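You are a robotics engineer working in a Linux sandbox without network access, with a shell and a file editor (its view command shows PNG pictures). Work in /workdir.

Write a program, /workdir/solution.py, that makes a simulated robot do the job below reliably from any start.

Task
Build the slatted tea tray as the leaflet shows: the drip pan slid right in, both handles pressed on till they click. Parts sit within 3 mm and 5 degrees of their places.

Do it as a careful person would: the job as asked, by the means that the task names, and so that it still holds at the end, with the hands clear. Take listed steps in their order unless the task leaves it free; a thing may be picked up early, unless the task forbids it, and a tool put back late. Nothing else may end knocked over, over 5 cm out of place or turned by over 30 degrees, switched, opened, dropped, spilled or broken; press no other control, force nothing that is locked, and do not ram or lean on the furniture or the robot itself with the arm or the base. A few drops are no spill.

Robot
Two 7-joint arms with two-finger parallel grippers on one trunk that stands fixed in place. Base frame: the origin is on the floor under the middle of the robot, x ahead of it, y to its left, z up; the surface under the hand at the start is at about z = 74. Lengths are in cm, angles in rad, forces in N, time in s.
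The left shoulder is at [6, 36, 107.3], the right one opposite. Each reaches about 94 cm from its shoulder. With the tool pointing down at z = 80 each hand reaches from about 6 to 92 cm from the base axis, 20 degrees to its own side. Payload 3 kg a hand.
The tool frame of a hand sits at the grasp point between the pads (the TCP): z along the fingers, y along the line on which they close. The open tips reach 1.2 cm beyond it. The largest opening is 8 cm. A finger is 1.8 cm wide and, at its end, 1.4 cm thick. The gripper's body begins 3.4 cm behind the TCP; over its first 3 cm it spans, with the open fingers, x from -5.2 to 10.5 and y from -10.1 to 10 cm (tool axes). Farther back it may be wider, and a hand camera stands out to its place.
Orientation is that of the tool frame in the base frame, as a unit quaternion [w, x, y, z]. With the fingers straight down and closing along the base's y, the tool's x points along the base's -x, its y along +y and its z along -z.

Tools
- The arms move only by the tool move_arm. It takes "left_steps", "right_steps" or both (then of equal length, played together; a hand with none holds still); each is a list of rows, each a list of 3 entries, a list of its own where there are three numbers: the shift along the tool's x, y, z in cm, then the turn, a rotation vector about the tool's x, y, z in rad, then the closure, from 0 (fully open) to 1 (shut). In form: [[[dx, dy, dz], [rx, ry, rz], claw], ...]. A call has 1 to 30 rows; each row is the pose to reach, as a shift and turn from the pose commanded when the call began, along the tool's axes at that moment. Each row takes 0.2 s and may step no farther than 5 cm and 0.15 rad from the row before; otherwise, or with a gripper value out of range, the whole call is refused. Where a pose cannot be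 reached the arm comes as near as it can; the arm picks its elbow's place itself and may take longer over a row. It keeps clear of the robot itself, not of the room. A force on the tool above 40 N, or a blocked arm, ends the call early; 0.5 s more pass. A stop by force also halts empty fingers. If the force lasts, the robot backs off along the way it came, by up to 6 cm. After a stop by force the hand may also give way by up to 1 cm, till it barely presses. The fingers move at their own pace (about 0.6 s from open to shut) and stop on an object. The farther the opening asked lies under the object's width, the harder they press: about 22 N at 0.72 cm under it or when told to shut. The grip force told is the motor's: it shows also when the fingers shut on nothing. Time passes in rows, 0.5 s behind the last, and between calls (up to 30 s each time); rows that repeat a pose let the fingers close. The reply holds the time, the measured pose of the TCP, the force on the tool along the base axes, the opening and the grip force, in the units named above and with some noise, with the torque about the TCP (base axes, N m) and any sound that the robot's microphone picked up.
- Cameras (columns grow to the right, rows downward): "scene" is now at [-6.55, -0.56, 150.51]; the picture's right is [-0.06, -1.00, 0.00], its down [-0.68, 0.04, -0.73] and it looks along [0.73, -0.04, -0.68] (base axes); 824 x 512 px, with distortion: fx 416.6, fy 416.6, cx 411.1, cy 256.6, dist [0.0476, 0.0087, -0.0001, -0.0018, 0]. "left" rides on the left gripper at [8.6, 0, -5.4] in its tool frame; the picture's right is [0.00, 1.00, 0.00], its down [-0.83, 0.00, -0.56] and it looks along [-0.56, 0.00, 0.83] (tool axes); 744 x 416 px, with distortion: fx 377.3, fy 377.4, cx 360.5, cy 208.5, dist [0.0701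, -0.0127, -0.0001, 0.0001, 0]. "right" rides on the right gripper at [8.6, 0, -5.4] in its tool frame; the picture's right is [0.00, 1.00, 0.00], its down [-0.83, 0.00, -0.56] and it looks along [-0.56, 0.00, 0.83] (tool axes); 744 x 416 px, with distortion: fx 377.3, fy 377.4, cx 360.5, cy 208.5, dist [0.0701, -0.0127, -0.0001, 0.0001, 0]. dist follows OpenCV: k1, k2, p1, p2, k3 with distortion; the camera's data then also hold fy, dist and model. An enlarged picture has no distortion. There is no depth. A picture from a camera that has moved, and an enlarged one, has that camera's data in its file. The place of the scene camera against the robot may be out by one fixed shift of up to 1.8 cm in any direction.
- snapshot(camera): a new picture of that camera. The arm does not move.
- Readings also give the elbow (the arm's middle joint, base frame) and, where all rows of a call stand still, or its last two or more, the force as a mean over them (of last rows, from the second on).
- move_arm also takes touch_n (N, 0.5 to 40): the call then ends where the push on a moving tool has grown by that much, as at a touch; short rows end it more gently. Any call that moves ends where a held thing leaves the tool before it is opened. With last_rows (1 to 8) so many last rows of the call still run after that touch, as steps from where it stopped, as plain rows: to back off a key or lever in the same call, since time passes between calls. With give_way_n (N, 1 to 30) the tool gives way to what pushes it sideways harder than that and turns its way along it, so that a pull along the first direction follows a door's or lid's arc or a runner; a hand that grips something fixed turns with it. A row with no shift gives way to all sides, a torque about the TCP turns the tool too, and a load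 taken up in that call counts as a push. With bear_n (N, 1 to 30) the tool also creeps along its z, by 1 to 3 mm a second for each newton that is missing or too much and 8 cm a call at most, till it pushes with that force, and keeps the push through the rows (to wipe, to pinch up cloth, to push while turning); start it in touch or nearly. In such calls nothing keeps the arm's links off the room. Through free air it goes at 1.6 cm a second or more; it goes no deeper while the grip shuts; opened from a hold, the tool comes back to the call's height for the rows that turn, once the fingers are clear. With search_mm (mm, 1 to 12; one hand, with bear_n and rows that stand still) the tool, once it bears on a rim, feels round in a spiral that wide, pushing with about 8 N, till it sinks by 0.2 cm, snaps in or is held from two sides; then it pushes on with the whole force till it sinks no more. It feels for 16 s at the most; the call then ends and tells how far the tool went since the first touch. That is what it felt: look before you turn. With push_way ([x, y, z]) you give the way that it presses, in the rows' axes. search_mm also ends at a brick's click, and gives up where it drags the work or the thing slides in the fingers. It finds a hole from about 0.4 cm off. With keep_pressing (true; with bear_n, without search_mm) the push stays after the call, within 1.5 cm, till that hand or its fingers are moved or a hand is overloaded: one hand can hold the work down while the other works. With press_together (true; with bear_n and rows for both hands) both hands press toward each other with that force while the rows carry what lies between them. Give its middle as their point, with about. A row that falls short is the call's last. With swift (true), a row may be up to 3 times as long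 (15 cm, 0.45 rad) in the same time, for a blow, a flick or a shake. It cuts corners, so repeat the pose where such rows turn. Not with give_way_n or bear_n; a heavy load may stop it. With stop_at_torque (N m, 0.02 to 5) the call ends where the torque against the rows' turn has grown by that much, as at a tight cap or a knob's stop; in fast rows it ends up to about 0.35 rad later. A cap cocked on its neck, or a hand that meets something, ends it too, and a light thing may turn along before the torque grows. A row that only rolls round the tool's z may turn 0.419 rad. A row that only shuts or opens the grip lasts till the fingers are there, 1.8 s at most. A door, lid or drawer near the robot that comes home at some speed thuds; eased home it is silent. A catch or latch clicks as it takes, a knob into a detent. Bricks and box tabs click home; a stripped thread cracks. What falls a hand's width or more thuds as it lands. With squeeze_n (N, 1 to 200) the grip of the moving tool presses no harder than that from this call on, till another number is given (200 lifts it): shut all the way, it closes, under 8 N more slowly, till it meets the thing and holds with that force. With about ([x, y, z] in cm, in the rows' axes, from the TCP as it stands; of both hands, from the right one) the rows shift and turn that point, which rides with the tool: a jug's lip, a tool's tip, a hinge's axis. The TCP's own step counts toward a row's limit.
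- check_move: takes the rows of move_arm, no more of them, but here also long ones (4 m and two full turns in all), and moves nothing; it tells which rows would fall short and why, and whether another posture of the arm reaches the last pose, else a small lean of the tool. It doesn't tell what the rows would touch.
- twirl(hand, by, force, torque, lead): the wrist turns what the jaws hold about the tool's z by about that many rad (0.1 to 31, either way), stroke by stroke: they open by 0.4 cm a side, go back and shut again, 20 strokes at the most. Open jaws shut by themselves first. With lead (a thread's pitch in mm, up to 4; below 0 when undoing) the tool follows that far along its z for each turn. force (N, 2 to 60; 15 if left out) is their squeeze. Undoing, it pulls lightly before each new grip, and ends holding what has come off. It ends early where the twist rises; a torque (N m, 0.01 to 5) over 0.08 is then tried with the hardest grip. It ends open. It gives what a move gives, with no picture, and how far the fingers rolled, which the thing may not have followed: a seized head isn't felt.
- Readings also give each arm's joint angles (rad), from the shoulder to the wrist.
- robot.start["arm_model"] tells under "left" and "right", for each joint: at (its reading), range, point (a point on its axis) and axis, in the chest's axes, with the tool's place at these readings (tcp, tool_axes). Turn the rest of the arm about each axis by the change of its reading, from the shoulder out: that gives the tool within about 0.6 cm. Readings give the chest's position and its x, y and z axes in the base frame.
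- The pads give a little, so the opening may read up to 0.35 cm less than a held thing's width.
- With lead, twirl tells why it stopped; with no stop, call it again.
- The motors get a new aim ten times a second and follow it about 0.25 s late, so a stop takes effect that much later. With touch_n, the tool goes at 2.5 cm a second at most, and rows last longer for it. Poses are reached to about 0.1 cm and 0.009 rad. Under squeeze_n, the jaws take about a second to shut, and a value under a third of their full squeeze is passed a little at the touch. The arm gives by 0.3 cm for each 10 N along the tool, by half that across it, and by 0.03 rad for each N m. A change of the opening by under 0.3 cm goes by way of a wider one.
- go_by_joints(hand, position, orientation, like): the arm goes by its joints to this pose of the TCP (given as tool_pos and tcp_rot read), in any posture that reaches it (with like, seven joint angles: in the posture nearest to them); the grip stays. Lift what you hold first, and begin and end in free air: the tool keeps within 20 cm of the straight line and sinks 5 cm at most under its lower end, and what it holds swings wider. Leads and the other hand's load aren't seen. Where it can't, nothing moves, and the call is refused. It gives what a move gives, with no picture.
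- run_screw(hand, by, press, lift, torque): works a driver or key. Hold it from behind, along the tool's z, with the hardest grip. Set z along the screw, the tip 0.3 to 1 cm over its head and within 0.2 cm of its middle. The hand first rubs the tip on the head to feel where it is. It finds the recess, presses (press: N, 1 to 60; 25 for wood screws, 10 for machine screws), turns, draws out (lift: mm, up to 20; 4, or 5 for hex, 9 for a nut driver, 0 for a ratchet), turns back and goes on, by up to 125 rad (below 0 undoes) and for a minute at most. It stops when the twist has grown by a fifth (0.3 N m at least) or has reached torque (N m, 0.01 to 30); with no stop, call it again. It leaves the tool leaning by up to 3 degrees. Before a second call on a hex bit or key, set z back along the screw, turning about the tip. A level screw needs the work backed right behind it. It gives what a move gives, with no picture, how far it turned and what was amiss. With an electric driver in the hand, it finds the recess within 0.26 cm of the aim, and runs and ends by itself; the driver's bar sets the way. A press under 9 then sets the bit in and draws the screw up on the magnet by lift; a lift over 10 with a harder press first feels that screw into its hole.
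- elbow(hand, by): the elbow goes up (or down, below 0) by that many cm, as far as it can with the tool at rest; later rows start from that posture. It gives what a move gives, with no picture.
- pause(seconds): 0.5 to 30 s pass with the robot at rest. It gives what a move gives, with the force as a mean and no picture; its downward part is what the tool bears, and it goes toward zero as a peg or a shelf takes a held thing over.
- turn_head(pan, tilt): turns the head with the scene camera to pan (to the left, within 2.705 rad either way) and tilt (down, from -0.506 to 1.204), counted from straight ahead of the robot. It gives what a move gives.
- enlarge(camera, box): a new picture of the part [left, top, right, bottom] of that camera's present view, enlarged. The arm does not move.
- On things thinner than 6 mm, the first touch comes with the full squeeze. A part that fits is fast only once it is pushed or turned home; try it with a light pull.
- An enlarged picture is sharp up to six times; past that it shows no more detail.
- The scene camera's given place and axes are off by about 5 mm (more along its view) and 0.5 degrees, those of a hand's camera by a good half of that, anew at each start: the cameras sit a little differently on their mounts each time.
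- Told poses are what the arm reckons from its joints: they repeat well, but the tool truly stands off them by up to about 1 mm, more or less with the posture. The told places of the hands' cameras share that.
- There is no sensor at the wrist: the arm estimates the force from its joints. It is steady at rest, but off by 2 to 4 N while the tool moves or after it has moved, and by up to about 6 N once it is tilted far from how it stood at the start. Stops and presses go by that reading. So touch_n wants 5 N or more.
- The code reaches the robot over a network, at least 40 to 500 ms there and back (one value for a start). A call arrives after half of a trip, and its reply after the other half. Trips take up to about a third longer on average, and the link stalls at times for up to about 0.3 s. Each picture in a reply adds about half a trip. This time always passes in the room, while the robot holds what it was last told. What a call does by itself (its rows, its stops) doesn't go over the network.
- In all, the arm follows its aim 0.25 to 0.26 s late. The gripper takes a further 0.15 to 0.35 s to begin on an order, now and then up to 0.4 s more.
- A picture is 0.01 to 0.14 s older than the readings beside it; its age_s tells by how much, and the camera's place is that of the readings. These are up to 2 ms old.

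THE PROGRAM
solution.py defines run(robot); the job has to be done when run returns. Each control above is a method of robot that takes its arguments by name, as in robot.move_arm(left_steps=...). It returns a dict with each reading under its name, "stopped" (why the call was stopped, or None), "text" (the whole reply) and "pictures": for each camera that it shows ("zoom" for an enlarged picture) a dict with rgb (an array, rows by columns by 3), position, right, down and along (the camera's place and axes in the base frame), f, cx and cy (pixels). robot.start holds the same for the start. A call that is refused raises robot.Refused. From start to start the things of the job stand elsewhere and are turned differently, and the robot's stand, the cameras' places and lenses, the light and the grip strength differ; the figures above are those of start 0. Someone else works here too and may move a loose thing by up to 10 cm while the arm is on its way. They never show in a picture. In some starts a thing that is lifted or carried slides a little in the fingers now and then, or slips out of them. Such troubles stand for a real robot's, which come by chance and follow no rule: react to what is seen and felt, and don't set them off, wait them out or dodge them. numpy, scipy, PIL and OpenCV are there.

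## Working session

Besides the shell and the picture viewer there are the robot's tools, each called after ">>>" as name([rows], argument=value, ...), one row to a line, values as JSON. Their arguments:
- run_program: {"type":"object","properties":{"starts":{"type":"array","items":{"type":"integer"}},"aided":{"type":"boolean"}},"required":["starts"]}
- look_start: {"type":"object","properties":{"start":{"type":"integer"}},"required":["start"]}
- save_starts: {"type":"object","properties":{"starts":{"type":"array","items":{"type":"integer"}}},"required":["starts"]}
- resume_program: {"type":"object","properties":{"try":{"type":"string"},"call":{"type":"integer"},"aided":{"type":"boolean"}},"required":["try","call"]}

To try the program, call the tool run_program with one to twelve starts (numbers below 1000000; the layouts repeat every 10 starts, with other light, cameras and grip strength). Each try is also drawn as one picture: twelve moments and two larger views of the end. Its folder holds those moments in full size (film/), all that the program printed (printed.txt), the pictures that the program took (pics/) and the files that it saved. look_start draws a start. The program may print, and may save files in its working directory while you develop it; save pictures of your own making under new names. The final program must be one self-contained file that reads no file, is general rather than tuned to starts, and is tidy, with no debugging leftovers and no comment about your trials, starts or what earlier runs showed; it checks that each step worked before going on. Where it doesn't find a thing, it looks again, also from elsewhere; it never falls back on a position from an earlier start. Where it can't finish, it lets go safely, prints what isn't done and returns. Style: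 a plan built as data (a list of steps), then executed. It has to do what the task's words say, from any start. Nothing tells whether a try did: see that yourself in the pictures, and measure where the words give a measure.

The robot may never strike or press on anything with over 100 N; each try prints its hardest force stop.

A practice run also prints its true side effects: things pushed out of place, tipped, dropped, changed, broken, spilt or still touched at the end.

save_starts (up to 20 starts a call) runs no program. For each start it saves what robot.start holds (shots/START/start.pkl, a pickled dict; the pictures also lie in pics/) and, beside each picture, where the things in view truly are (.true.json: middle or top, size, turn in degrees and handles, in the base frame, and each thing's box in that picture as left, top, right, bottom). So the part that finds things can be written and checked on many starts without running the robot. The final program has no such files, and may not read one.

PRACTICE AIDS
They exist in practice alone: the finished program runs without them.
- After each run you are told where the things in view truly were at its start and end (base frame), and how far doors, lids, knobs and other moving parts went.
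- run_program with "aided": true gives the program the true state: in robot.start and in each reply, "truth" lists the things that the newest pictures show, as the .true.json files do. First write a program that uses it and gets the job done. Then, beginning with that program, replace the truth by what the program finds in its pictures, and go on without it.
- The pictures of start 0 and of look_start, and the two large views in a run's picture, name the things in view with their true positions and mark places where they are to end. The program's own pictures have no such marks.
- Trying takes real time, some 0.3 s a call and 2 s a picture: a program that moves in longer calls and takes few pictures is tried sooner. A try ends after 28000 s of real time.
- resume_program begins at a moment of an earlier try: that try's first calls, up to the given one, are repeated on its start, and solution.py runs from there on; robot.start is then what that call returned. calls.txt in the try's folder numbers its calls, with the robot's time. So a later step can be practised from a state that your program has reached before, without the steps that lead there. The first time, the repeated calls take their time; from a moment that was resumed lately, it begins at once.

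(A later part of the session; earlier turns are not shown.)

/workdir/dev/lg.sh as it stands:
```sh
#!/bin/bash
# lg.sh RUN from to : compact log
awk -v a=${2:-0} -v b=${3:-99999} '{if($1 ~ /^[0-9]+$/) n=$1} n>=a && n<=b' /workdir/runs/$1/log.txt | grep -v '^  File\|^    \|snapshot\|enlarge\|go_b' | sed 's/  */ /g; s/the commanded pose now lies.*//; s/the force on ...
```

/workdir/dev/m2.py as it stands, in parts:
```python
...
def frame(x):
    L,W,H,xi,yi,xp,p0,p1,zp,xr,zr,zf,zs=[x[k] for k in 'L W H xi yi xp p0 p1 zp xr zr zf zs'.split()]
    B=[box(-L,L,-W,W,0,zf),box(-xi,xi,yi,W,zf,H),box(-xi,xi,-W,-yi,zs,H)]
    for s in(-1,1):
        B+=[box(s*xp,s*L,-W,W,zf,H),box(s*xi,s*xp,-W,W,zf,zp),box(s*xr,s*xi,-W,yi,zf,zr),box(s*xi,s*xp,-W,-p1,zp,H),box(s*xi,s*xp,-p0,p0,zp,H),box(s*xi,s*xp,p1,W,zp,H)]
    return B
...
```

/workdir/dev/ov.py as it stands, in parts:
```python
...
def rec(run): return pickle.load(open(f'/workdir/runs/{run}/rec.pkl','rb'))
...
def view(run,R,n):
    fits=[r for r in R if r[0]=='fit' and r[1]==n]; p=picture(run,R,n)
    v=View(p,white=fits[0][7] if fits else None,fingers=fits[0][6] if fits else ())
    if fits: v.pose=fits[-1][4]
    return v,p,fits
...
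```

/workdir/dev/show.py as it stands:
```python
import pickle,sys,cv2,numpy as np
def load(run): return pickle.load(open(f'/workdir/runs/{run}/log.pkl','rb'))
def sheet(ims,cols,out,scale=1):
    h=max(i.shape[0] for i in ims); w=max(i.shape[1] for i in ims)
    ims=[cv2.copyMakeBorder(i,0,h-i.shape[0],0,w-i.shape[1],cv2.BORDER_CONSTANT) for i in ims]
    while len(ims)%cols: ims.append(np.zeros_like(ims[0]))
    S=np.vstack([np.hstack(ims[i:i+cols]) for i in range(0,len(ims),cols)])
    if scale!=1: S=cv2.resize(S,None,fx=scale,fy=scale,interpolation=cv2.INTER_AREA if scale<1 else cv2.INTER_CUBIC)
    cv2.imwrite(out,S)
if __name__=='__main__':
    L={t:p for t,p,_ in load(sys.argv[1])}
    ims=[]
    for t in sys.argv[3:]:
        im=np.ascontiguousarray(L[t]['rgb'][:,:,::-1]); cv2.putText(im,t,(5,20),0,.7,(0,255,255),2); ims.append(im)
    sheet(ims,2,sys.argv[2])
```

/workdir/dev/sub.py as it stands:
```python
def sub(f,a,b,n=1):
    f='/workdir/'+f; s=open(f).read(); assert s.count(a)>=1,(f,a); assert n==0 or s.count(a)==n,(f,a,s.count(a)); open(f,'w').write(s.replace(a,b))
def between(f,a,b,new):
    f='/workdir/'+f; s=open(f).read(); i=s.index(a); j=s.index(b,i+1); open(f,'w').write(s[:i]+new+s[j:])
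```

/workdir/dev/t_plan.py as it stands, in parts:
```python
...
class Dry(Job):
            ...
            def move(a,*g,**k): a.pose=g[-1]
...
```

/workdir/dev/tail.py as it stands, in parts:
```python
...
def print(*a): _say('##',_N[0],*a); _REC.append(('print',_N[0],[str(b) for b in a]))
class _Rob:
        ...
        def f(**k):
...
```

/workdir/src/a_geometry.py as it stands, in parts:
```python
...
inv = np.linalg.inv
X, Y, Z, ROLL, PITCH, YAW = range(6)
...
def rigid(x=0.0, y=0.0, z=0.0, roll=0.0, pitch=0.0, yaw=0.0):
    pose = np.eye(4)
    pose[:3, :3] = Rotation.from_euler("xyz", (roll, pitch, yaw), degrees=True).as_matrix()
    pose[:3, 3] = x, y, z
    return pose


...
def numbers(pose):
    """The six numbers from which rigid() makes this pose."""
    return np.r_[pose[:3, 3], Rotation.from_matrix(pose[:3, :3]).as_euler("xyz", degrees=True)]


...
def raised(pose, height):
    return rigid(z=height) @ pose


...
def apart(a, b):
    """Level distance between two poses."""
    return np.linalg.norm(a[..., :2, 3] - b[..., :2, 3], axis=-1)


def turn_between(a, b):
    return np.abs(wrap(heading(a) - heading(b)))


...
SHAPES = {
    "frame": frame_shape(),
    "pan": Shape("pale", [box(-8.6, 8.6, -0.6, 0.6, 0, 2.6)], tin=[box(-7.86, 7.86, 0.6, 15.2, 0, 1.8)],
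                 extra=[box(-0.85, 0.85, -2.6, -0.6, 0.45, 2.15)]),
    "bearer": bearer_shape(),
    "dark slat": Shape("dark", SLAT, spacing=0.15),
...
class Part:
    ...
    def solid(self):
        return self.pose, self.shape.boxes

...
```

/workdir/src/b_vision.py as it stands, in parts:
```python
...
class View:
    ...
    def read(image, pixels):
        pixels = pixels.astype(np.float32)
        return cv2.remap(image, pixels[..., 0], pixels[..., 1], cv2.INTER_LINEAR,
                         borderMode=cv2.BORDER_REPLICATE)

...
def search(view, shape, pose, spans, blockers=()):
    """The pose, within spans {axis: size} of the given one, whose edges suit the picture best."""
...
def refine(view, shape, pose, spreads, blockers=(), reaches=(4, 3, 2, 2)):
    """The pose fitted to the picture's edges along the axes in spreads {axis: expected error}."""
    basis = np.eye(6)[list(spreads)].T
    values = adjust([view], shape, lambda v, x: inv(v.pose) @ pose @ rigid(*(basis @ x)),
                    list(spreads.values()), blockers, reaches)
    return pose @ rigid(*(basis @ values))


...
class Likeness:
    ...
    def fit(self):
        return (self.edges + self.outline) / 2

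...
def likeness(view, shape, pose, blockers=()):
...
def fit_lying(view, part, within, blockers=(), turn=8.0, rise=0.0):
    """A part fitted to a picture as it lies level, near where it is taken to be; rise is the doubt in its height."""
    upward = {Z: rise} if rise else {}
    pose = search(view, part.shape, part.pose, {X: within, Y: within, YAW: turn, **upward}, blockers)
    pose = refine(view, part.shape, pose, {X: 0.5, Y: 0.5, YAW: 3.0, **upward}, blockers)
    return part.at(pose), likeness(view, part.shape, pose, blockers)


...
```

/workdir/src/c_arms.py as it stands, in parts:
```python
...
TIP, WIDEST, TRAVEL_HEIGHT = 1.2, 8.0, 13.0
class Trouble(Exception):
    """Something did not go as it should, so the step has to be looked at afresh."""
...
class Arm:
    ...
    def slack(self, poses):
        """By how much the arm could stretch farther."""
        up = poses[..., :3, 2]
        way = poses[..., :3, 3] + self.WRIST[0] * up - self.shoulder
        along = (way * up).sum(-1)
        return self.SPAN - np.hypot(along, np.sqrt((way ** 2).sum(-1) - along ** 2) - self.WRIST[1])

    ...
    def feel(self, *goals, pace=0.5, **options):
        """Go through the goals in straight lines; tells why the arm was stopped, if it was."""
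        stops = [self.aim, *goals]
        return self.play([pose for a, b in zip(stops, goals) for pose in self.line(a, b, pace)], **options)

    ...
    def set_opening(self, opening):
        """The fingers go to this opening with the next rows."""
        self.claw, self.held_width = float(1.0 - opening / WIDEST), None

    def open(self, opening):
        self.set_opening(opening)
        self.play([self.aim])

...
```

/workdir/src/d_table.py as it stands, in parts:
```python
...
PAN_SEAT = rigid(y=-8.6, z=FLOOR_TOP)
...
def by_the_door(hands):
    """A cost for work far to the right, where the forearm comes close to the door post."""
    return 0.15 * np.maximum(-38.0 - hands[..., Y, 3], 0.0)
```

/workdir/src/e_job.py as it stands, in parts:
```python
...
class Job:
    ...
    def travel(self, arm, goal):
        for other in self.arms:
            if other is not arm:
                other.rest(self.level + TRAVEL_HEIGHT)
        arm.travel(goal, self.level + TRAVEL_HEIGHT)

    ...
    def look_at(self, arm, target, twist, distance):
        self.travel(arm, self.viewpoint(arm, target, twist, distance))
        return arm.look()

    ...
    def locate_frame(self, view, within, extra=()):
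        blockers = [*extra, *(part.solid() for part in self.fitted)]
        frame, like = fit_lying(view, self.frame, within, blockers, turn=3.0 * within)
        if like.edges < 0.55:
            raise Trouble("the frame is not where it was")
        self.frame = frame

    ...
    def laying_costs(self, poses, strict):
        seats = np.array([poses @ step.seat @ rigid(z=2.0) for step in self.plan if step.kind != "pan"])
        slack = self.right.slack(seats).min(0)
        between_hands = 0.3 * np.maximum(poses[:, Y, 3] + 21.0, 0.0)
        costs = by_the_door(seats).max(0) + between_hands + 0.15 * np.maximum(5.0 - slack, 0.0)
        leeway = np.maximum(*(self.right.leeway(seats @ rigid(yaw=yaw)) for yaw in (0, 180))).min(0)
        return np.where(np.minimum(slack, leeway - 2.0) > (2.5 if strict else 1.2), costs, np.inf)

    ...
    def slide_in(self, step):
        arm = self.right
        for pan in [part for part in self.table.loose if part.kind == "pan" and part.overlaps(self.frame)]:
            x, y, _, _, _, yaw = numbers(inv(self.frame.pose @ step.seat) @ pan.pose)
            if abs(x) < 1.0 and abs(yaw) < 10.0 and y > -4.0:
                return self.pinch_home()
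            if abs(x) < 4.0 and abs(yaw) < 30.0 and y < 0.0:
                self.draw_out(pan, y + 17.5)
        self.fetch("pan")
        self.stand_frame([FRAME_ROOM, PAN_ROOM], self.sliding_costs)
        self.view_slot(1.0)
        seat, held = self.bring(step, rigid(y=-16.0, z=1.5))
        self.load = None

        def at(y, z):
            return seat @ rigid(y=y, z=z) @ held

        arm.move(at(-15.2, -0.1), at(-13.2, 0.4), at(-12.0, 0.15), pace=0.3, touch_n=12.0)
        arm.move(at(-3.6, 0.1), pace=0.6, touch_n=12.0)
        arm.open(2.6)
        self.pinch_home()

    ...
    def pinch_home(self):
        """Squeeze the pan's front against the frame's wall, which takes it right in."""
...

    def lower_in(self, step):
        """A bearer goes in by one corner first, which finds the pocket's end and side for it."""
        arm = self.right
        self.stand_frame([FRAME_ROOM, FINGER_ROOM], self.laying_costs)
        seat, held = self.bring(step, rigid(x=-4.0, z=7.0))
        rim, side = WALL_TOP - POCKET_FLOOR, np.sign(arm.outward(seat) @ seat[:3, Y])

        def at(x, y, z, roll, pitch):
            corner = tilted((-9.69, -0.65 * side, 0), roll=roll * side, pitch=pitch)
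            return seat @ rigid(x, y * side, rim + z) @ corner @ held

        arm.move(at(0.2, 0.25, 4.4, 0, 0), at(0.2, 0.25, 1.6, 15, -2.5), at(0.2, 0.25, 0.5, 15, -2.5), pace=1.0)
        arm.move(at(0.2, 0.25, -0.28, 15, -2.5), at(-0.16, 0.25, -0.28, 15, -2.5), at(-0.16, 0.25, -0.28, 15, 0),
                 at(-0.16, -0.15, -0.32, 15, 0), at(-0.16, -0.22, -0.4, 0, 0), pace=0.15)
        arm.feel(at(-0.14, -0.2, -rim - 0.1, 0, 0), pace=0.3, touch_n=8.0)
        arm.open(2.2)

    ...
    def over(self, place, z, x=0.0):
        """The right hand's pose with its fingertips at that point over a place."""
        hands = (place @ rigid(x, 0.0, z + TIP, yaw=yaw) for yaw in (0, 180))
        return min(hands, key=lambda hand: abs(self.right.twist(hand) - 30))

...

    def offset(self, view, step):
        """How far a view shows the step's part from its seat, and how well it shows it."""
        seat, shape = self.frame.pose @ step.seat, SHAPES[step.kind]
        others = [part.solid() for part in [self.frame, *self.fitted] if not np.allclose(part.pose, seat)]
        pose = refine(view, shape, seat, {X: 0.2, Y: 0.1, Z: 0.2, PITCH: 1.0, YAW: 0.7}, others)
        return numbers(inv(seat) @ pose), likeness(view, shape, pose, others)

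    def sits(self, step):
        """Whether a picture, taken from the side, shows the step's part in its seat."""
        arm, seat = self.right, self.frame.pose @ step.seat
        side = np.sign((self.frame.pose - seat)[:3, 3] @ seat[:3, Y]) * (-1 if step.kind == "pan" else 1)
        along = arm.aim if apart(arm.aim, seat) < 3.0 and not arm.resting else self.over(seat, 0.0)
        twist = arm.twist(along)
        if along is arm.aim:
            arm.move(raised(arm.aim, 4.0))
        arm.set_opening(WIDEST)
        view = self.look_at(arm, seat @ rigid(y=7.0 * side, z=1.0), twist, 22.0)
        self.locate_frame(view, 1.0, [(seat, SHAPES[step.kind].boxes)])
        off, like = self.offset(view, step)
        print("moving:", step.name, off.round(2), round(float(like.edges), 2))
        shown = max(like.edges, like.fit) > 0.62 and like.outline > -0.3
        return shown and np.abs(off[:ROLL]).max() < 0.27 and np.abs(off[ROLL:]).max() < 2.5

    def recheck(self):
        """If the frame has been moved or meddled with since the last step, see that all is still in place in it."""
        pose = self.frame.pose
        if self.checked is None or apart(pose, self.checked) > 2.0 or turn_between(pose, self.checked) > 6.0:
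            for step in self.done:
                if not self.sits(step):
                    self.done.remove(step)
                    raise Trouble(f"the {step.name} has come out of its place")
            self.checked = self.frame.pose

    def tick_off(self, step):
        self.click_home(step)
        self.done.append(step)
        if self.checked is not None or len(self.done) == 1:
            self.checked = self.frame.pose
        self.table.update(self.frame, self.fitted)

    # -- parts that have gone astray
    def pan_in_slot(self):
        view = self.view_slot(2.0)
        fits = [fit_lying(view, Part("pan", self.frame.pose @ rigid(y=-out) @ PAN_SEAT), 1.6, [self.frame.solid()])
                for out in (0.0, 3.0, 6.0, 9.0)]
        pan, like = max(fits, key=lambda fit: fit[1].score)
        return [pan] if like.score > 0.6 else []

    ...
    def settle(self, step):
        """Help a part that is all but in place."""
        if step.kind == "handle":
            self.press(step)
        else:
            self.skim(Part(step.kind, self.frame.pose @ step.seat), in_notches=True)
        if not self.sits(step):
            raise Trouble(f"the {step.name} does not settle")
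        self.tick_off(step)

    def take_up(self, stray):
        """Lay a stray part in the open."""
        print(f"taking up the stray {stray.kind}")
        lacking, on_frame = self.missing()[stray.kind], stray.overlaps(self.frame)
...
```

View /workdir/pics/a.png

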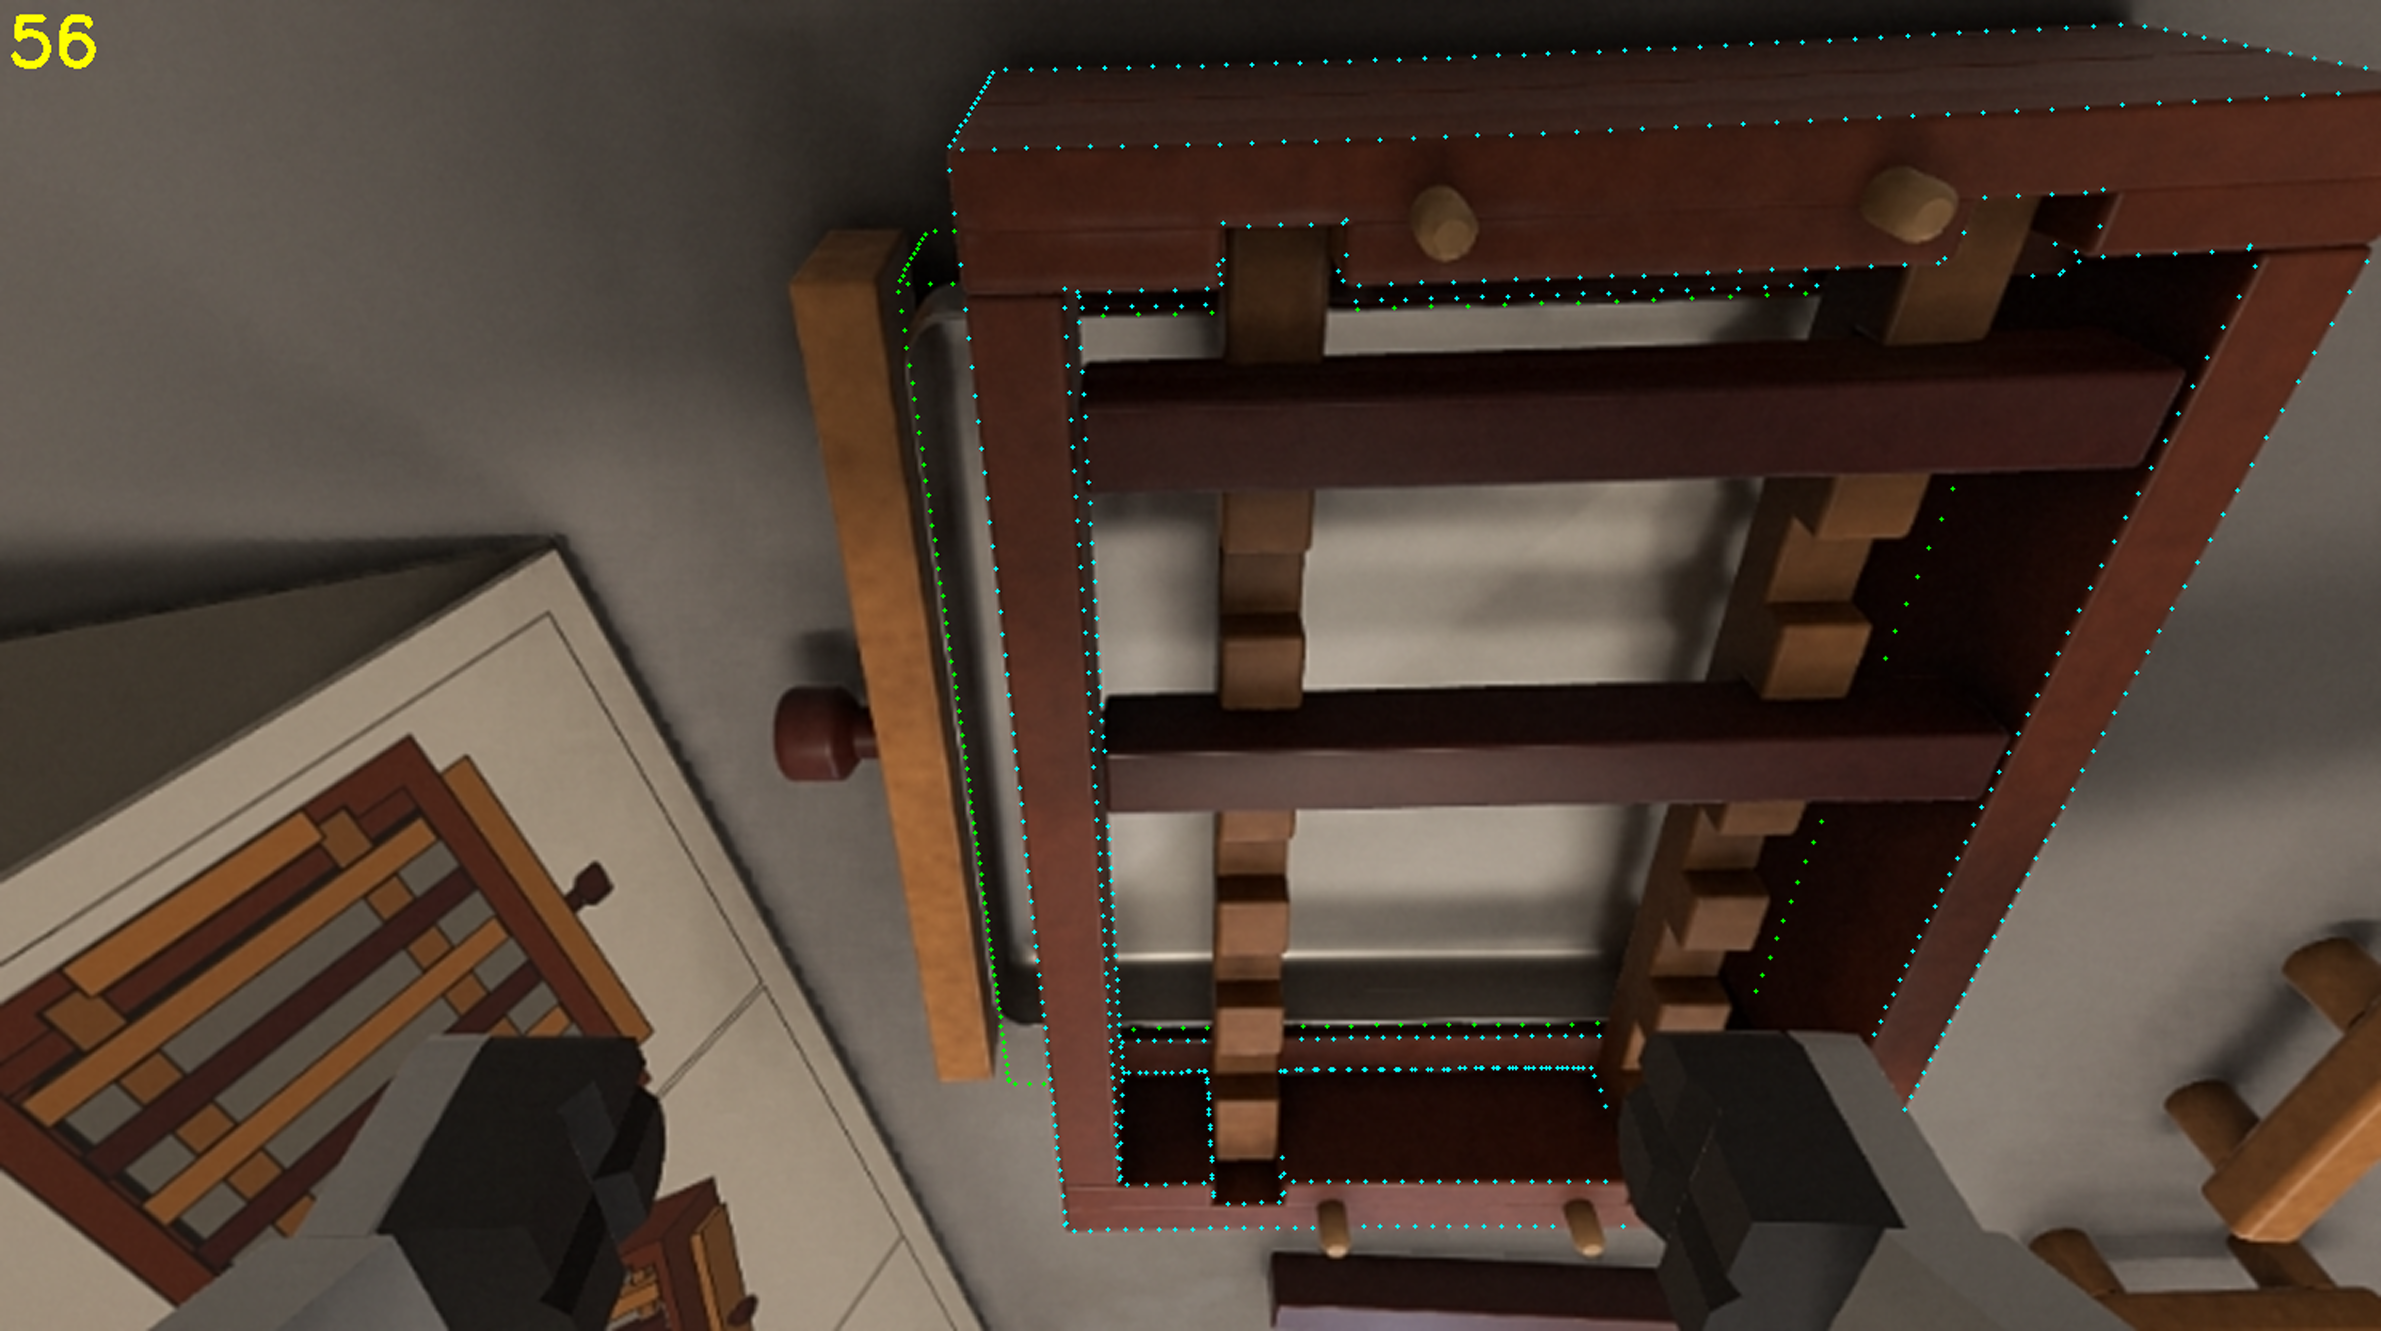

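```bash
cd /workdir && cat > dev/t_pan.py <<'EOF'
import sys,time,re,os; sys.path.insert(0,'dev')
from ov import *
for run in sys.argv[1:]:
    R=rec(run); L=open(f'/workdir/runs/{run}/log.txt').read().split('\n')
    for l in L:
        if 'moving: drip pan' in l:
            n=int(l.split()[1]); v,p,fits=view(run,R,n); f=[f for f in fits if f[2]=='pan'][-1]; fr=[f for f in fits if f[2]=='frame'][-1]
            seat=fr[3]@PAN_SEAT; out=[]
            for y in (0,-0.7,-1.4,-2.1):
                pose=refine(v,SHAPES['pan'],seat@rigid(y=y),{X: 0.2, Y: 0.1, Z: 0.2, PITCH: 1.0, YAW: 0.7},f[5]); like=likeness(v,SHAPES['pan'],pose,f[5])
                out.append(f'{numbers(inv(seat)@pose)[1]:5.2f}: e{like.edges:.2f} o{like.outline:5.2f}')
            pose=search(v,SHAPES['pan'],seat,{Y:2.5},f[5]); y0=numbers(inv(seat)@pose)[1]
            print(run,n,' | '.join(out),' search %.2f'%y0)
EOF
python3 dev/t_pan.py $(cd runs; ls -d 041_* 042_* 021_* 020_*)
```

```text
020_start50 98 -0.03: e0.96 o 0.71 | -0.84: e0.35 o 0.04 | -1.28: e0.40 o-0.02 | -2.01: e0.35 o-0.24  search 0.00
020_start50 112 -0.08: e0.96 o 0.98 | -0.61: e0.36 o 0.17 | -1.43: e0.39 o 0.01 | -2.11: e0.14 o-0.03  search -0.10
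020_start55 99 -0.04: e0.97 o 0.81 | -0.74: e0.42 o 0.07 | -1.31: e0.44 o-0.09 | -2.13: e0.33 o-0.12  search -0.10
020_start55 113 -0.07: e1.00 o 0.98 | -0.63: e0.37 o 0.30 | -1.35: e0.43 o 0.02 | -2.08: e0.20 o-0.03  search -0.15
020_start55 350 -0.05: e1.00 o 0.98 | -0.62: e0.38 o 0.12 | -1.34: e0.45 o 0.02 | -2.07: e0.22 o-0.04  search -0.15
020_start61 72 -0.05: e0.85 o 0.63 | -0.72: e0.33 o 0.03 | -1.30: e0.39 o-0.10 | -2.00: e0.32 o-0.18  search 0.00
020_start61 86 -0.00: e1.00 o 0.00 | -0.57: e0.31 o 0.00 | -1.31: e0.26 o 0.00 | -1.97: e0.14 o 0.00  search 0.00
020_start61 356 -0.03: e0.96 o 0.00 | -0.69: e0.10 o 0.00 | -1.37: e0.04 o 0.00 | -2.12: e0.01 o 0.00  search 1.40
020_start62 86 -0.05: e0.89 o 0.70 | -0.75: e0.33 o 0.05 | -1.30: e0.39 o-0.09 | -2.03: e0.31 o-0.19  search -0.10
020_start62 100 -0.07: e1.00 o 0.00 | -0.55: e0.32 o 0.00 | -1.31: e0.26 o 0.00 | -1.98: e0.14 o 0.00  search 0.00
020_start62 355  0.00: e0.00 o 0.00 | -0.72: e0.10 o 0.00 | -1.38: e0.03 o 0.00 | -1.98: e0.03 o 0.00  search 0.00
020_start68 84 -0.05: e0.88 o 0.72 | -0.72: e0.42 o 0.05 | -1.30: e0.43 o-0.12 | -2.00: e0.36 o-0.19  search -0.10
020_start68 98  0.00: e1.00 o 0.00 | -0.67: e0.36 o 0.00 | -1.36: e0.28 o 0.00 | -1.88: e0.19 o 0.00  search 0.00
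020_start68 329 -0.01: e0.90 o-0.01 | -0.67: e0.09 o 0.00 | -1.35: e0.24 o 0.00 | -2.03: e0.04 o-0.00  search 1.40
021_start60 98 -0.01: e0.96 o 0.78 | -0.84: e0.36 o 0.06 | -1.25: e0.39 o-0.01 | -2.01: e0.34 o-0.26  search 0.00
021_start60 125 -0.02: e1.00 o 0.84 | -0.77: e0.19 o 0.02 | -1.21: e0.58 o-0.10 | -2.02: e0.15 o 0.00  search 0.00
021_start63 84 -0.05: e0.94 o 0.76 | -0.74: e0.43 o 0.04 | -1.32: e0.39 o-0.09 | -2.13: e0.34 o-0.13  search -0.10
021_start63 98 -0.05: e0.98 o 0.78 | -0.68: e0.29 o 0.03 | -1.25: e0.60 o-0.07 | -2.04: e0.20 o 0.00  search -0.10
021_start64 72 -0.02: e0.95 o 0.73 | -0.67: e0.44 o 0.04 | -1.28: e0.42 o-0.09 | -2.15: e0.37 o-0.03  search -0.10
021_start64 86 -0.05: e1.00 o 0.97 | -0.53: e0.38 o 0.13 | -1.28: e0.59 o-0.13 | -1.97: e0.21 o 0.00  search -0.10
021_start65 99 -0.04: e0.95 o 0.78 | -0.76: e0.39 o 0.07 | -1.31: e0.33 o-0.11 | -2.10: e0.28 o-0.18  search -0.10
021_start65 113 -0.13: e0.93 o 0.95 | -0.66: e0.23 o 0.02 | -1.32: e0.56 o-0.49 | -1.91: e0.31 o 0.00  search -0.15
021_start65 321 -0.27: e0.97 o 0.93 | -0.55: e0.20 o 0.03 | -1.45: e0.50 o-0.48 | -2.03: e0.12 o 0.00  search -0.27
021_start66 73 -0.05: e0.95 o 0.70 | -0.71: e0.36 o 0.04 | -1.32: e0.36 o-0.10 | -2.04: e0.28 o-0.17  search -0.10
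021_start66 87 -0.03: e0.98 o 0.97 | -0.59: e0.26 o 0.03 | -1.22: e0.56 o-0.49 | -2.02: e0.19 o 0.00  search -0.10
021_start67 84 -0.05: e0.89 o 0.74 | -0.72: e0.36 o 0.06 | -1.30: e0.39 o-0.11 | -1.98: e0.34 o-0.20  search -0.10
021_start67 98 -0.07: e0.96 o 0.85 | -0.56: e0.26 o 0.09 | -1.28: e0.55 o-0.14 | -2.07: e0.19 o 0.00  search -0.10
021_start69 72 -0.03: e0.96 o 0.84 | -0.73: e0.36 o 0.06 | -1.30: e0.36 o-0.05 | -2.11: e0.28 o-0.19  search -0.10
021_start69 86 -0.02: e0.99 o 0.97 | -0.68: e0.26 o 0.08 | -1.25: e0.58 o-0.07 | -2.00: e0.15 o 0.00  search -0.10
021_start70 97 -0.01: e0.98 o 0.79 | -0.82: e0.37 o 0.06 | -1.26: e0.39 o-0.01 | -1.98: e0.33 o-0.27  search 0.00
021_start70 123 -0.01: e0.96 o 0.75 | -0.83: e0.38 o 0.06 | -1.26: e0.40 o-0.03 | -1.98: e0.33 o-0.24  search 0.00
041_start71 73 -0.07: e0.91 o 0.55 | -0.72: e0.40 o 0.03 | -1.31: e0.44 o-0.14 | -1.98: e0.30 o-0.10  search 0.00
041_start71 87 -0.03: e0.99 o 0.82 | -0.68: e0.33 o 0.05 | -1.25: e0.63 o-0.08 | -2.06: e0.22 o 0.00  search 0.00
041_start72 86 -0.07: e0.89 o 0.53 | -0.68: e0.35 o 0.04 | -1.31: e0.38 o-0.15 | -2.01: e0.26 o-0.07  search -0.10
041_start72 100 -0.02: e0.94 o 0.68 | -0.74: e0.17 o 0.05 | -1.24: e0.44 o-0.02 | -2.10: e0.33 o-0.22  search 0.00
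041_start73 84 -0.05: e0.92 o 0.70 | -0.73: e0.43 o 0.05 | -1.30: e0.40 o-0.09 | -2.08: e0.35 o-0.12  search -0.10
041_start73 98 -0.14: e1.00 o 0.85 | -0.64: e0.32 o 0.02 | -1.32: e0.65 o-0.08 | -2.12: e0.24 o 0.00  search -0.15
041_start74 72 -0.04: e0.93 o 0.80 | -0.73: e0.38 o 0.04 | -1.29: e0.38 o-0.06 | -2.11: e0.31 o-0.16  search -0.10
041_start74 86 -0.01: e0.99 o 0.93 | -0.73: e0.27 o 0.00 | -1.25: e0.57 o-0.13 | -1.96: e0.22 o 0.00  search 0.00
041_start75 99 -0.06: e0.93 o 0.70 | -0.74: e0.37 o 0.04 | -1.32: e0.39 o-0.15 | -2.14: e0.32 o-0.11  search -0.10
041_start75 113 -0.01: e0.96 o 0.75 | -0.67: e0.27 o 0.05 | -1.26: e0.47 o 0.01 | -2.10: e0.36 o-0.25  search 0.00
041_start76 73 -0.06: e0.92 o 0.75 | -0.76: e0.38 o 0.05 | -1.31: e0.39 o-0.08 | -2.11: e0.30 o-0.15  search -0.10
041_start76 87 -0.07: e0.84 o 0.94 | -0.60: e0.27 o 0.03 | -1.26: e0.52 o-0.47 | -1.91: e0.23 o 0.00  search -0.10
041_start77 93 -0.07: e0.93 o 0.60 | -0.77: e0.37 o 0.03 | -1.30: e0.40 o-0.11 | -1.95: e0.34 o-0.17  search -0.10
041_start77 131 -0.04: e0.72 o-0.77 | -0.68: e0.37 o 0.03 | -1.46: e0.99 o 0.95 | -2.16: e0.26 o 0.04  search -1.50
041_start78 84 -0.06: e0.87 o 0.75 | -0.78: e0.37 o 0.04 | -1.31: e0.42 o-0.07 | -2.06: e0.34 o-0.21  search -0.10
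041_start78 98 -0.07: e0.92 o 0.81 | -0.60: e0.27 o 0.07 | -1.29: e0.55 o-0.13 | -2.02: e0.25 o 0.00  search -0.10
041_start79 72 -0.06: e0.90 o 0.77 | -0.77: e0.37 o 0.04 | -1.31: e0.37 o-0.06 | -2.14: e0.30 o-0.19  search -0.10
041_start79 86 -0.05: e0.97 o 0.93 | -0.65: e0.27 o 0.08 | -1.27: e0.56 o-0.08 | -1.98: e0.20 o 0.00  search -0.10
041_start80 123 -0.05: e0.93 o 0.80 | -0.72: e0.36 o 0.05 | -1.30: e0.36 o-0.06 | -2.14: e0.30 o-0.15  search -0.10
041_start80 137 -0.03: e0.97 o 0.81 | -0.60: e0.24 o 0.04 | -1.23: e0.59 o-0.04 | -2.01: e0.15 o 0.00  search 0.00
041_start80 386 -0.02: e0.96 o 0.81 | -0.58: e0.10 o 0.05 | -1.23: e0.50 o-0.04 | -2.02: e0.10 o 0.00  search 0.00
042_start77 56 -0.03: e0.67 o-0.22 | -0.77: e0.47 o 0.03 | -1.51: e0.97 o 0.95 | -2.16: e0.23 o 0.03  search -1.50
```

```bash
cd /workdir && grep -E "^##" runs/021_start65/log.txt | grep -v -E "moving: (held|now|peck)" | cut -c1-200 | sed -n 1,60p; dev/lg.sh 021_start65 86 114 200; grep -h "moving: drip pan" runs/0[0-4]*/log.txt | awk '{print $0}' | sed 's/.*\[/[/' | awk '{gsub(/\[/,""); print $2}' | sort -n | head -20 | tr '\n' ' '
```

```text
## 36 moving the pan with the right hand
## 48 moving the bearer with the right hand
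## 61 moving the frame with the right hand
## 99 moving: drip pan [-0.06 -0.04 -0.04  0.   -0.52 -0.04] 0.95
## 99 moving the frame with the right hand
## 113 moving: drip pan [-0.11 -0.13 -0.   -0.   -0.33 -0.36] 0.93
## 129 moving: back bearer [ 0.   -0.02 -0.07  0.   -0.32 -0.11] 0.87
## 146 moving: front bearer [-0.03 -0.03 -0.04  0.   -0.3   0.11] 0.93
## 146 moving the dark slat with the left hand
## 179 moving: dark slat in notch 1 [ 0.01 -0.05 -0.04 -0.    0.03  0.07] 0.94
## 179 moving the dark slat with the left hand
## 212 moving: dark slat in notch 3 [-0.07 -0.06 -0.12  0.    0.41 -0.01] 0.97
## 212 moving the dark slat with the right hand
## 245 moving: dark slat in notch 5 [-0.02 -0.03 -0.06  0.    0.27  0.13] 0.94
## 251 pale slat in notch 2: the part slipped out of the fingers
## 259 moving: pale slat in notch 2 [0.14 0.04 0.21 0.   0.5  0.42] 0.23
## 267 moving: stray [ 75.4  -22.2   78.72] (0, array([  74.15,  -21.36,   78.67,    0.  ,   -7.51, -178.98])) 0.6660439613341457
## 267 taking up the stray pale slat
## 271 pale slat in notch 2: the fingers shut to 0.00 cm on what should be 1.7 cm wide
## 280 moving: pale slat in notch 2 [0.14 0.04 0.19 0.   0.61 0.31] 0.21
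## 288 moving: stray [ 75.4  -21.6   78.72] (0, array([ 74.13, -21.47,  78.69,   0.  ,  -7.4 , 179.98])) 0.6477967864592024
## 288 taking up the stray pale slat
## 292 pale slat in notch 2: the fingers shut to 0.00 cm on what should be 1.7 cm wide
## 300 moving: pale slat in notch 2 [ 0.1  -0.11  0.1   0.    0.81  0.99] 0.17
## 308 moving: stray [ 75.4  -21.6   78.72] (0, array([  74.24,  -21.54,   78.57,    0.  ,   -6.84, -178.97])) 0.6540951487938613
## 308 taking up the stray pale slat
## 321 moving: drip pan [-0.13 -0.27 -0.02 -0.    0.08 -0.26] 0.97
## 323 moving: back bearer [ 0.07 -0.02 -0.08  0.   -0.22 -0.04] 0.85
## 325 moving: front bearer [-0.05 -0.02 -0.02 -0.   -0.2   0.19] 0.9
## 327 moving: dark slat in notch 1 [ 0.01  0.05 -0.04  0.    0.18 -0.89] 0.93
## 329 moving: dark slat in notch 3 [-0.07  0.06 -0.09  0.    0.41 -0.56] 0.97
## 331 moving: dark slat in notch 5 [-0.01 -0.02 -0.06 -0.    0.23 -0.06] 0.95
## 349 moving: pale slat in notch 2 [ 0.08  0.07  0.03  0.    0.   -0.16] 0.96
## 367 moving: pale slat in notch 4 [ 0.04 -0.   -0.   -0.    0.17  0.11] 0.97
## 367 moving the pale slat with the left hand
## 402 moving: pale slat in notch 6 [-0.02  0.01 -0.02  0.   -0.12 -0.37] 0.94
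## 417 moving: left handle [ 0.05 -0.02  0.03  0.   -0.01 -0.37] 0.78
## 432 moving: right handle [0.07 0.04 0.06 0.   0.01 0.13] 0.85
## 434 The tray is built.
86 r move 1 [ 75.54 -39.12 77.87 0.13 -0.22 -9.98] w 1.18 F [-0.2, 0.1, -2.7] t 180.7 
## 87 moving: held [ 0. -0.05 0.01 0.02 -0.38 0.07] 1.0 -0.011198796403604439
88 r move 18 {'touch_n': 12.0} [ 76.18 -35.13 76.59 0.13 -0.22 -9.98] w 1.18 F [0.2, -1.5, -3.4] t 185.2 
89 r move 14 {'touch_n': 12.0} [ 77.6 -26.95 76.49 0.12 -0.1 -9.87] w 1.18 F [0.3, -0.3, -1.8] t 190.0 
90 r move 1 [ 77.61 -27.01 76.51 0.12 -0.1 -9.87] w 2.59 F [0.8, -0.7, 0.0] t 191.6 
91 r move 7 [ 72.2 -19.67 91.65 -0.1 0.13 13.89] w 2.59 F [-0.1, -1.0, 0.1] t 193.8 
 fit 92 frame [ 77.86 -14.28 74.12 0. 0. -8.51] [0.78 0.48 0.49] 847
93 r move 5 [ 78.63 -24.47 81.79 -0.24 0.1 -8.26] w 7.98 F [0.1, -0.1, 0.4] t 195.9 
94 r move 12 {'touch_n': 12.0} [ 78.89 -22.51 77.26 -0.02 0.23 -8.49] w 7.98 F [-0.8, -0.3, 0.0] t 199.2 
95 r move 1 [ 78.87 -22.51 77.24 -0.36 0.2 -8.6 ] w 2.37 F [-0.4, -0.3, 0.5] t 204.9 
96 r move 1 [ 78.86 -22.54 77.12 0.1 0.24 -8.6 ] w 4.18 F [-1.2, -0.4, 0.2] t 206.1 
97 r move 2 [ 78.85 -22.52 81.13 0.1 0.24 -8.6 ] w 4.18 F [-0.6, 0.4, -0.6] t 207.2 
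98 r move 5 [ 71.86 -28.79 88.37 0.03 -0.23 -14.01] w 7.97 F [1.3, 0.1, -2.3] t 208.8 
 fit 99 frame [ 77.82 -14.28 74.12 0. 0. -8.74] [0.91 0.96 0.96] 308
 fit 99 pan [ 76.44 -22.81 74.58 0. -0.52 -8.78] [0.95 0.78 0.59] 187
## 99 moving: drip pan [-0.06 -0.04 -0.04 0. -0.52 -0.04] 0.95
## 99 moving the frame with the right hand
100 r move 7 [78.91 -6.94 86.11 0.11 0.12 -8.6 ] w 3.22 F [0.2, -0.9, 1.3] t 213.4 
 fit 101 frame [ 77.89 -14.35 74.12 0. 0. -8.62] [0.81 0.79 1. ] 450
 sides {'frame': 1.6}
102 r move 2 [78.99 -7.07 81.21 0.22 0.13 -8.6 ] w 3.22 F [0.3, -0.4, -0.2] t 214.8 
103 r move 5 {'touch_n': 10.0} [78.97 -7.08 78.55 0.22 0.13 -8.6 ] w 3.22 F [-0.2, -0.3, 0.6] t 216.5 
104 r move 1 [78.98 -7.02 78.58 -0.23 -0.02 -8.6 ] w 1.18 F [0.3, 0.7, 0.9] t 217.8 
105 r move 18 [ 68.64 -20.72 79.51 -0.03 0.32 79.7 ] w 1.18 F [-0.7, 0.7, -6.9] t 222.2 
106 r move 4 {'touch_n': 10.0} [ 68.72 -20.68 78.61 -0.25 0.06 80.18] w 1.18 F [-0.9, -0.4, -4.8] t 223.6 
107 r move 1 [ 68.74 -20.68 78.63 -0.16 -0.01 80.02] w 3.18 F [-0.2, -1.2, -0.6] t 224.9 
108 r move 14 [ 64.99 -25.01 95.99 0. -0.23 0. ] w 3.18 F [0.0, -0.6, 0.2] t 228.3 
 survey real 354 cpu 31 frame [ 76.13 -22.16 80.2 ] bearer[60,-31,95] bearer[58,18,90] dark s[93,22,160] pale s[75,26,172] dark s[81,13,156] pale s[70,5,93] dark s[85,-1,28] pale s[64,10,111] handle[6
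112 r move 11 [ 83.56 -29.14 88.47 0.09 -0.07 78.72] w 7.95 F [0.1, 0.1, 0.0] t 238.6 
 fit 113 frame [ 76.07 -22.17 74.12 0. 0. 80.33] [0.85 0.87 0.76] 544
 fit 113 pan [ 84.66 -23.74 74.62 0. -0.33 79.97] [0.93 0.95 0.83] 241
## 113 moving: drip pan [-0.11 -0.13 -0. -0. -0.33 -0.36] 0.93
114 r move 7 [ 59.85 -31.45 83.45 -9.01 0.02 95.37] w 2.62 F [-0.8, 1.2, -0.1] t 241.2 
-0.27 -0.19 -0.18 -0.15 -0.14 -0.13 -0.1 -0.1 -0.1 -0.08 -0.08 -0.08 -0.08 -0.07 -0.07 -0.07 -0.07 -0.07 -0.07 -0.07 
```

```bash
cd /workdir && cat > /tmp/e2.py <<'EOF'
import sys; sys.path.insert(0,'/workdir/dev')
from sub import *
f='src/e_job.py'
between(f,'    def offset(self, view, step):','    def tick_off(self, step):','''    def offset(self, view, step):
        """How far a view shows the step's part from its seat, and how well it shows it."""
        seat, shape = self.frame.pose @ step.seat, SHAPES[step.kind]
        others = [part.solid() for part in [self.frame, *self.fitted] if not np.allclose(part.pose, seat)]
        # A pan that stands out by the thickness of its front has an edge just where that of a seated one would be.
        poses = [refine(view, shape, seat @ rigid(y=-out), {X: 0.2, Y: 0.1, Z: 0.2, PITCH: 1.0, YAW: 0.7}, others)
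                 for out in ((0.0, 1.3) if step.kind == "pan" else (0.0,))]
        fits = [(numbers(inv(seat) @ pose), likeness(view, shape, pose, others)) for pose in poses]
        return max(fits, key=lambda fit: fit[1].fit)

    def sits(self, step):
        """Whether a picture, taken from the side, shows the step's part in its seat."""
        arm, seat = self.right, self.frame.pose @ step.seat
        side = np.sign((self.frame.pose - seat)[:3, 3] @ seat[:3, Y]) * (-1 if step.kind == "pan" else 1)
        along = arm.aim if apart(arm.aim, seat) < 3.0 and not arm.resting else self.over(seat, 0.0)
        twist = arm.twist(along)
        if along is arm.aim:
            arm.move(raised(arm.aim, 4.0))
        arm.set_opening(WIDEST)
        view = self.look_at(arm, seat @ rigid(y=7.0 * side, z=1.0), twist, 22.0)
        self.locate_frame(view, 1.0, [(seat, SHAPES[step.kind].boxes)])
        off, like = self.offset(view, step)
        print("moving:", step.name, off.round(2), round(float(like.edges), 2))
        limits = 0.27, 0.16 if step.kind == "pan" else 0.27, 0.27, 2.5, 2.5, 2.5
        return max(like.edges, like.fit) > 0.62 and (np.abs(off) < limits).all()

    def confirm(self, steps):
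        for step in steps:
            if not self.sits(step):
                self.done.remove(step)
                raise Trouble(f"the {step.name} has come out of its place")

    def recheck(self):
        """If the frame has been moved or meddled with since the last step, see that all is still in place in it."""
        pose = self.frame.pose
        if self.checked is None or apart(pose, self.checked) > 2.0 or turn_between(pose, self.checked) > 6.0:
            self.confirm(self.done)
            self.checked = self.frame.pose

''')
sub(f,'''                    self.tick_off(step)
                afresh = False
''','''                    self.tick_off(step)
                if not self.pending:
                    self.confirm(other for other in self.plan if other.kind == "pan")
                afresh = False
''')
sub(f,'''                return self.pinch_home()
''','''                return self.push_home(-y) if self.done else self.pinch_home()
''')
sub(f,'''    def lower_in(self, step):''','''    def push_home(self, out):
        """The bearers leave no room for a pinch, so push on the pan's knob till the frame gives way."""
        arm = self.right
        start, end = (self.frame.pose @ rigid(y=y, z=1.3 + TIP, yaw=90) for y in (-13.0 - out, -11.7))
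        arm.set_opening(0.0)
        self.travel(arm, raised(start, 7.0))
        arm.move(raised(start, 2.5), pace=1.5)
        arm.move(start, pace=0.5, touch_n=8.0)
        arm.feel(end, pace=0.3, touch_n=12.0)
        arm.move(start, pace=0.6)

    def lower_in(self, step):''')
sub(f,'''        fits = [fit_lying(view, Part("pan", self.frame.pose @ rigid(y=-out) @ PAN_SEAT), 1.6, [self.frame.solid()])
''','''        others = [part.solid() for part in [self.frame, *self.fitted]]
        fits = [fit_lying(view, Part("pan", self.frame.pose @ rigid(y=-out) @ PAN_SEAT), 1.6, others)
''')
sub(f,'''        costs = by_the_door(seats).max(0) + between_hands + 0.15 * np.maximum(5.0 - slack, 0.0)
''','''        knob_too_far = 0.5 * np.maximum(1.5 - self.right.slack(poses @ rigid(y=-14.0, z=2.5)), 0.0)
        costs = by_the_door(seats).max(0) + between_hands + knob_too_far + 0.15 * np.maximum(5.0 - slack, 0.0)
''')
EOF
python3 /tmp/e2.py; sed -n 1,60p dev/t_plan.py
```

```text
import sys,time; sys.path.insert(0,'dev')
from t_survey import true_parts,load,sheet
import glob,pickle
for f in sorted(glob.glob('src/*.py')): exec(open(f).read())
np.set_printoptions(precision=1,suppress=True,linewidth=200)
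class R: Refused=KeyError
class Dry(Job):
    def survey(s): s.table=Table(s.g,s.top,s.leaflet,s.frame,s.fitted,s.loose)
    def shift(s,m):
        n=lambda p:numbers(p)[[0,1,5]].round().astype(int).tolist()
        gg=numbers(m.grip.taking)
        s.out.append(f'{m.arm.side[0].upper()}:{m.part.kind[:6]}{n(m.part.pose)}>{n(m.goal)}'+(f'g{gg[[0,1,3,4]].round().astype(int).tolist()}' if m.grip.cost else '')+f'c{m.cost:.1f}')
        s.check(m.arm,m.part,m.grip,m.goal)
        if m.part is s.table.frame: s.frame=Part('frame',m.goal)
        else: m.part.pose=m.goal
        s.survey()
    def check(s,arm,part,grip,goal):
        class A(Arm):
            pose=aim=part.pose@grip.held
            def move(a,*g,**k): a.pose=g[-1]
            def play(a,p,**k): a.pose=p[-1]
            def line(a,*r):
                a.r=r; return Arm.line(a,*r)
        a=A(s.link,arm.side,None); s.convey(a,part,grip,goal)
        pass
    def recheck(s): pass
    def rake(s,p):
        p=p[0]; s.out.append(str(next(s.table.hooks(p,s.arms),None) is not None))
        s.out.append('RAKE'); p.pose=rigid(-4,1,0)@p.pose@rigid(yaw=20); s.survey()
for k in map(int,sys.argv[1:] or range(10)):
    L={t:p for t,p,_ in load(f'004_start{k}')};tr=true_parts(L['truth']);r=R();r.start=pickle.load(open(f'shots/{k}/start.pkl','rb'))
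    j=Dry(r,PLAN);v=View(L['table']);j.g=g=Ground(v,74.);j.out=[]
    f=max([either_way(v,Part('frame',p),2.) for p in guess_frame(g)],key=lambda f:f[1].score)[0];v.pose=rigid(*(tr[0].pose-f.pose)[:3,3])@v.told
    j.top,j.leaflet=g.top_and_leaflet(tr);j.frame=tr[0];j.loose=tr[1:];j.survey();t=time.time()
    try:
      for st in PLAN:
        if st.kind=='pan': j.fetch('pan');j.stand_frame([FRAME_ROOM,PAN_ROOM],j.sliding_costs)
        else: j.stand_frame([FRAME_ROOM,FINGER_ROOM],j.laying_costs)
        p,gs=j.fetch(st.kind);j.out.append(st.kind[0].upper()+('r' if gs[0].cost else ''));j.loose.remove(p);j.done.append(st);j.survey()
    except Trouble as e: j.out.append('TROUBLE '+str(e))
    print(k,round(time.time()-t),'leaf',g.x[j.leaflet].min(),*[s.replace(' ','') for s in j.out])
if len(sys.argv)>1:
    t=j.table;print(numbers(j.frame.pose),[(p.kind,numbers(p.pose)[[0,1,5]]) for p in j.loose if p.kind in('pan','handle','bearer')])
    for g in FRONT_WALL+BACK_WALL: h=j.frame.pose@g.taking;print(j.right.slack(h),j.right.twist(h),t.clearance(carry(h,hand_points(g.opening)),j.frame))
    print(np.isfinite(j.sliding_costs(t.places(1.5,10.),True)).sum())
```

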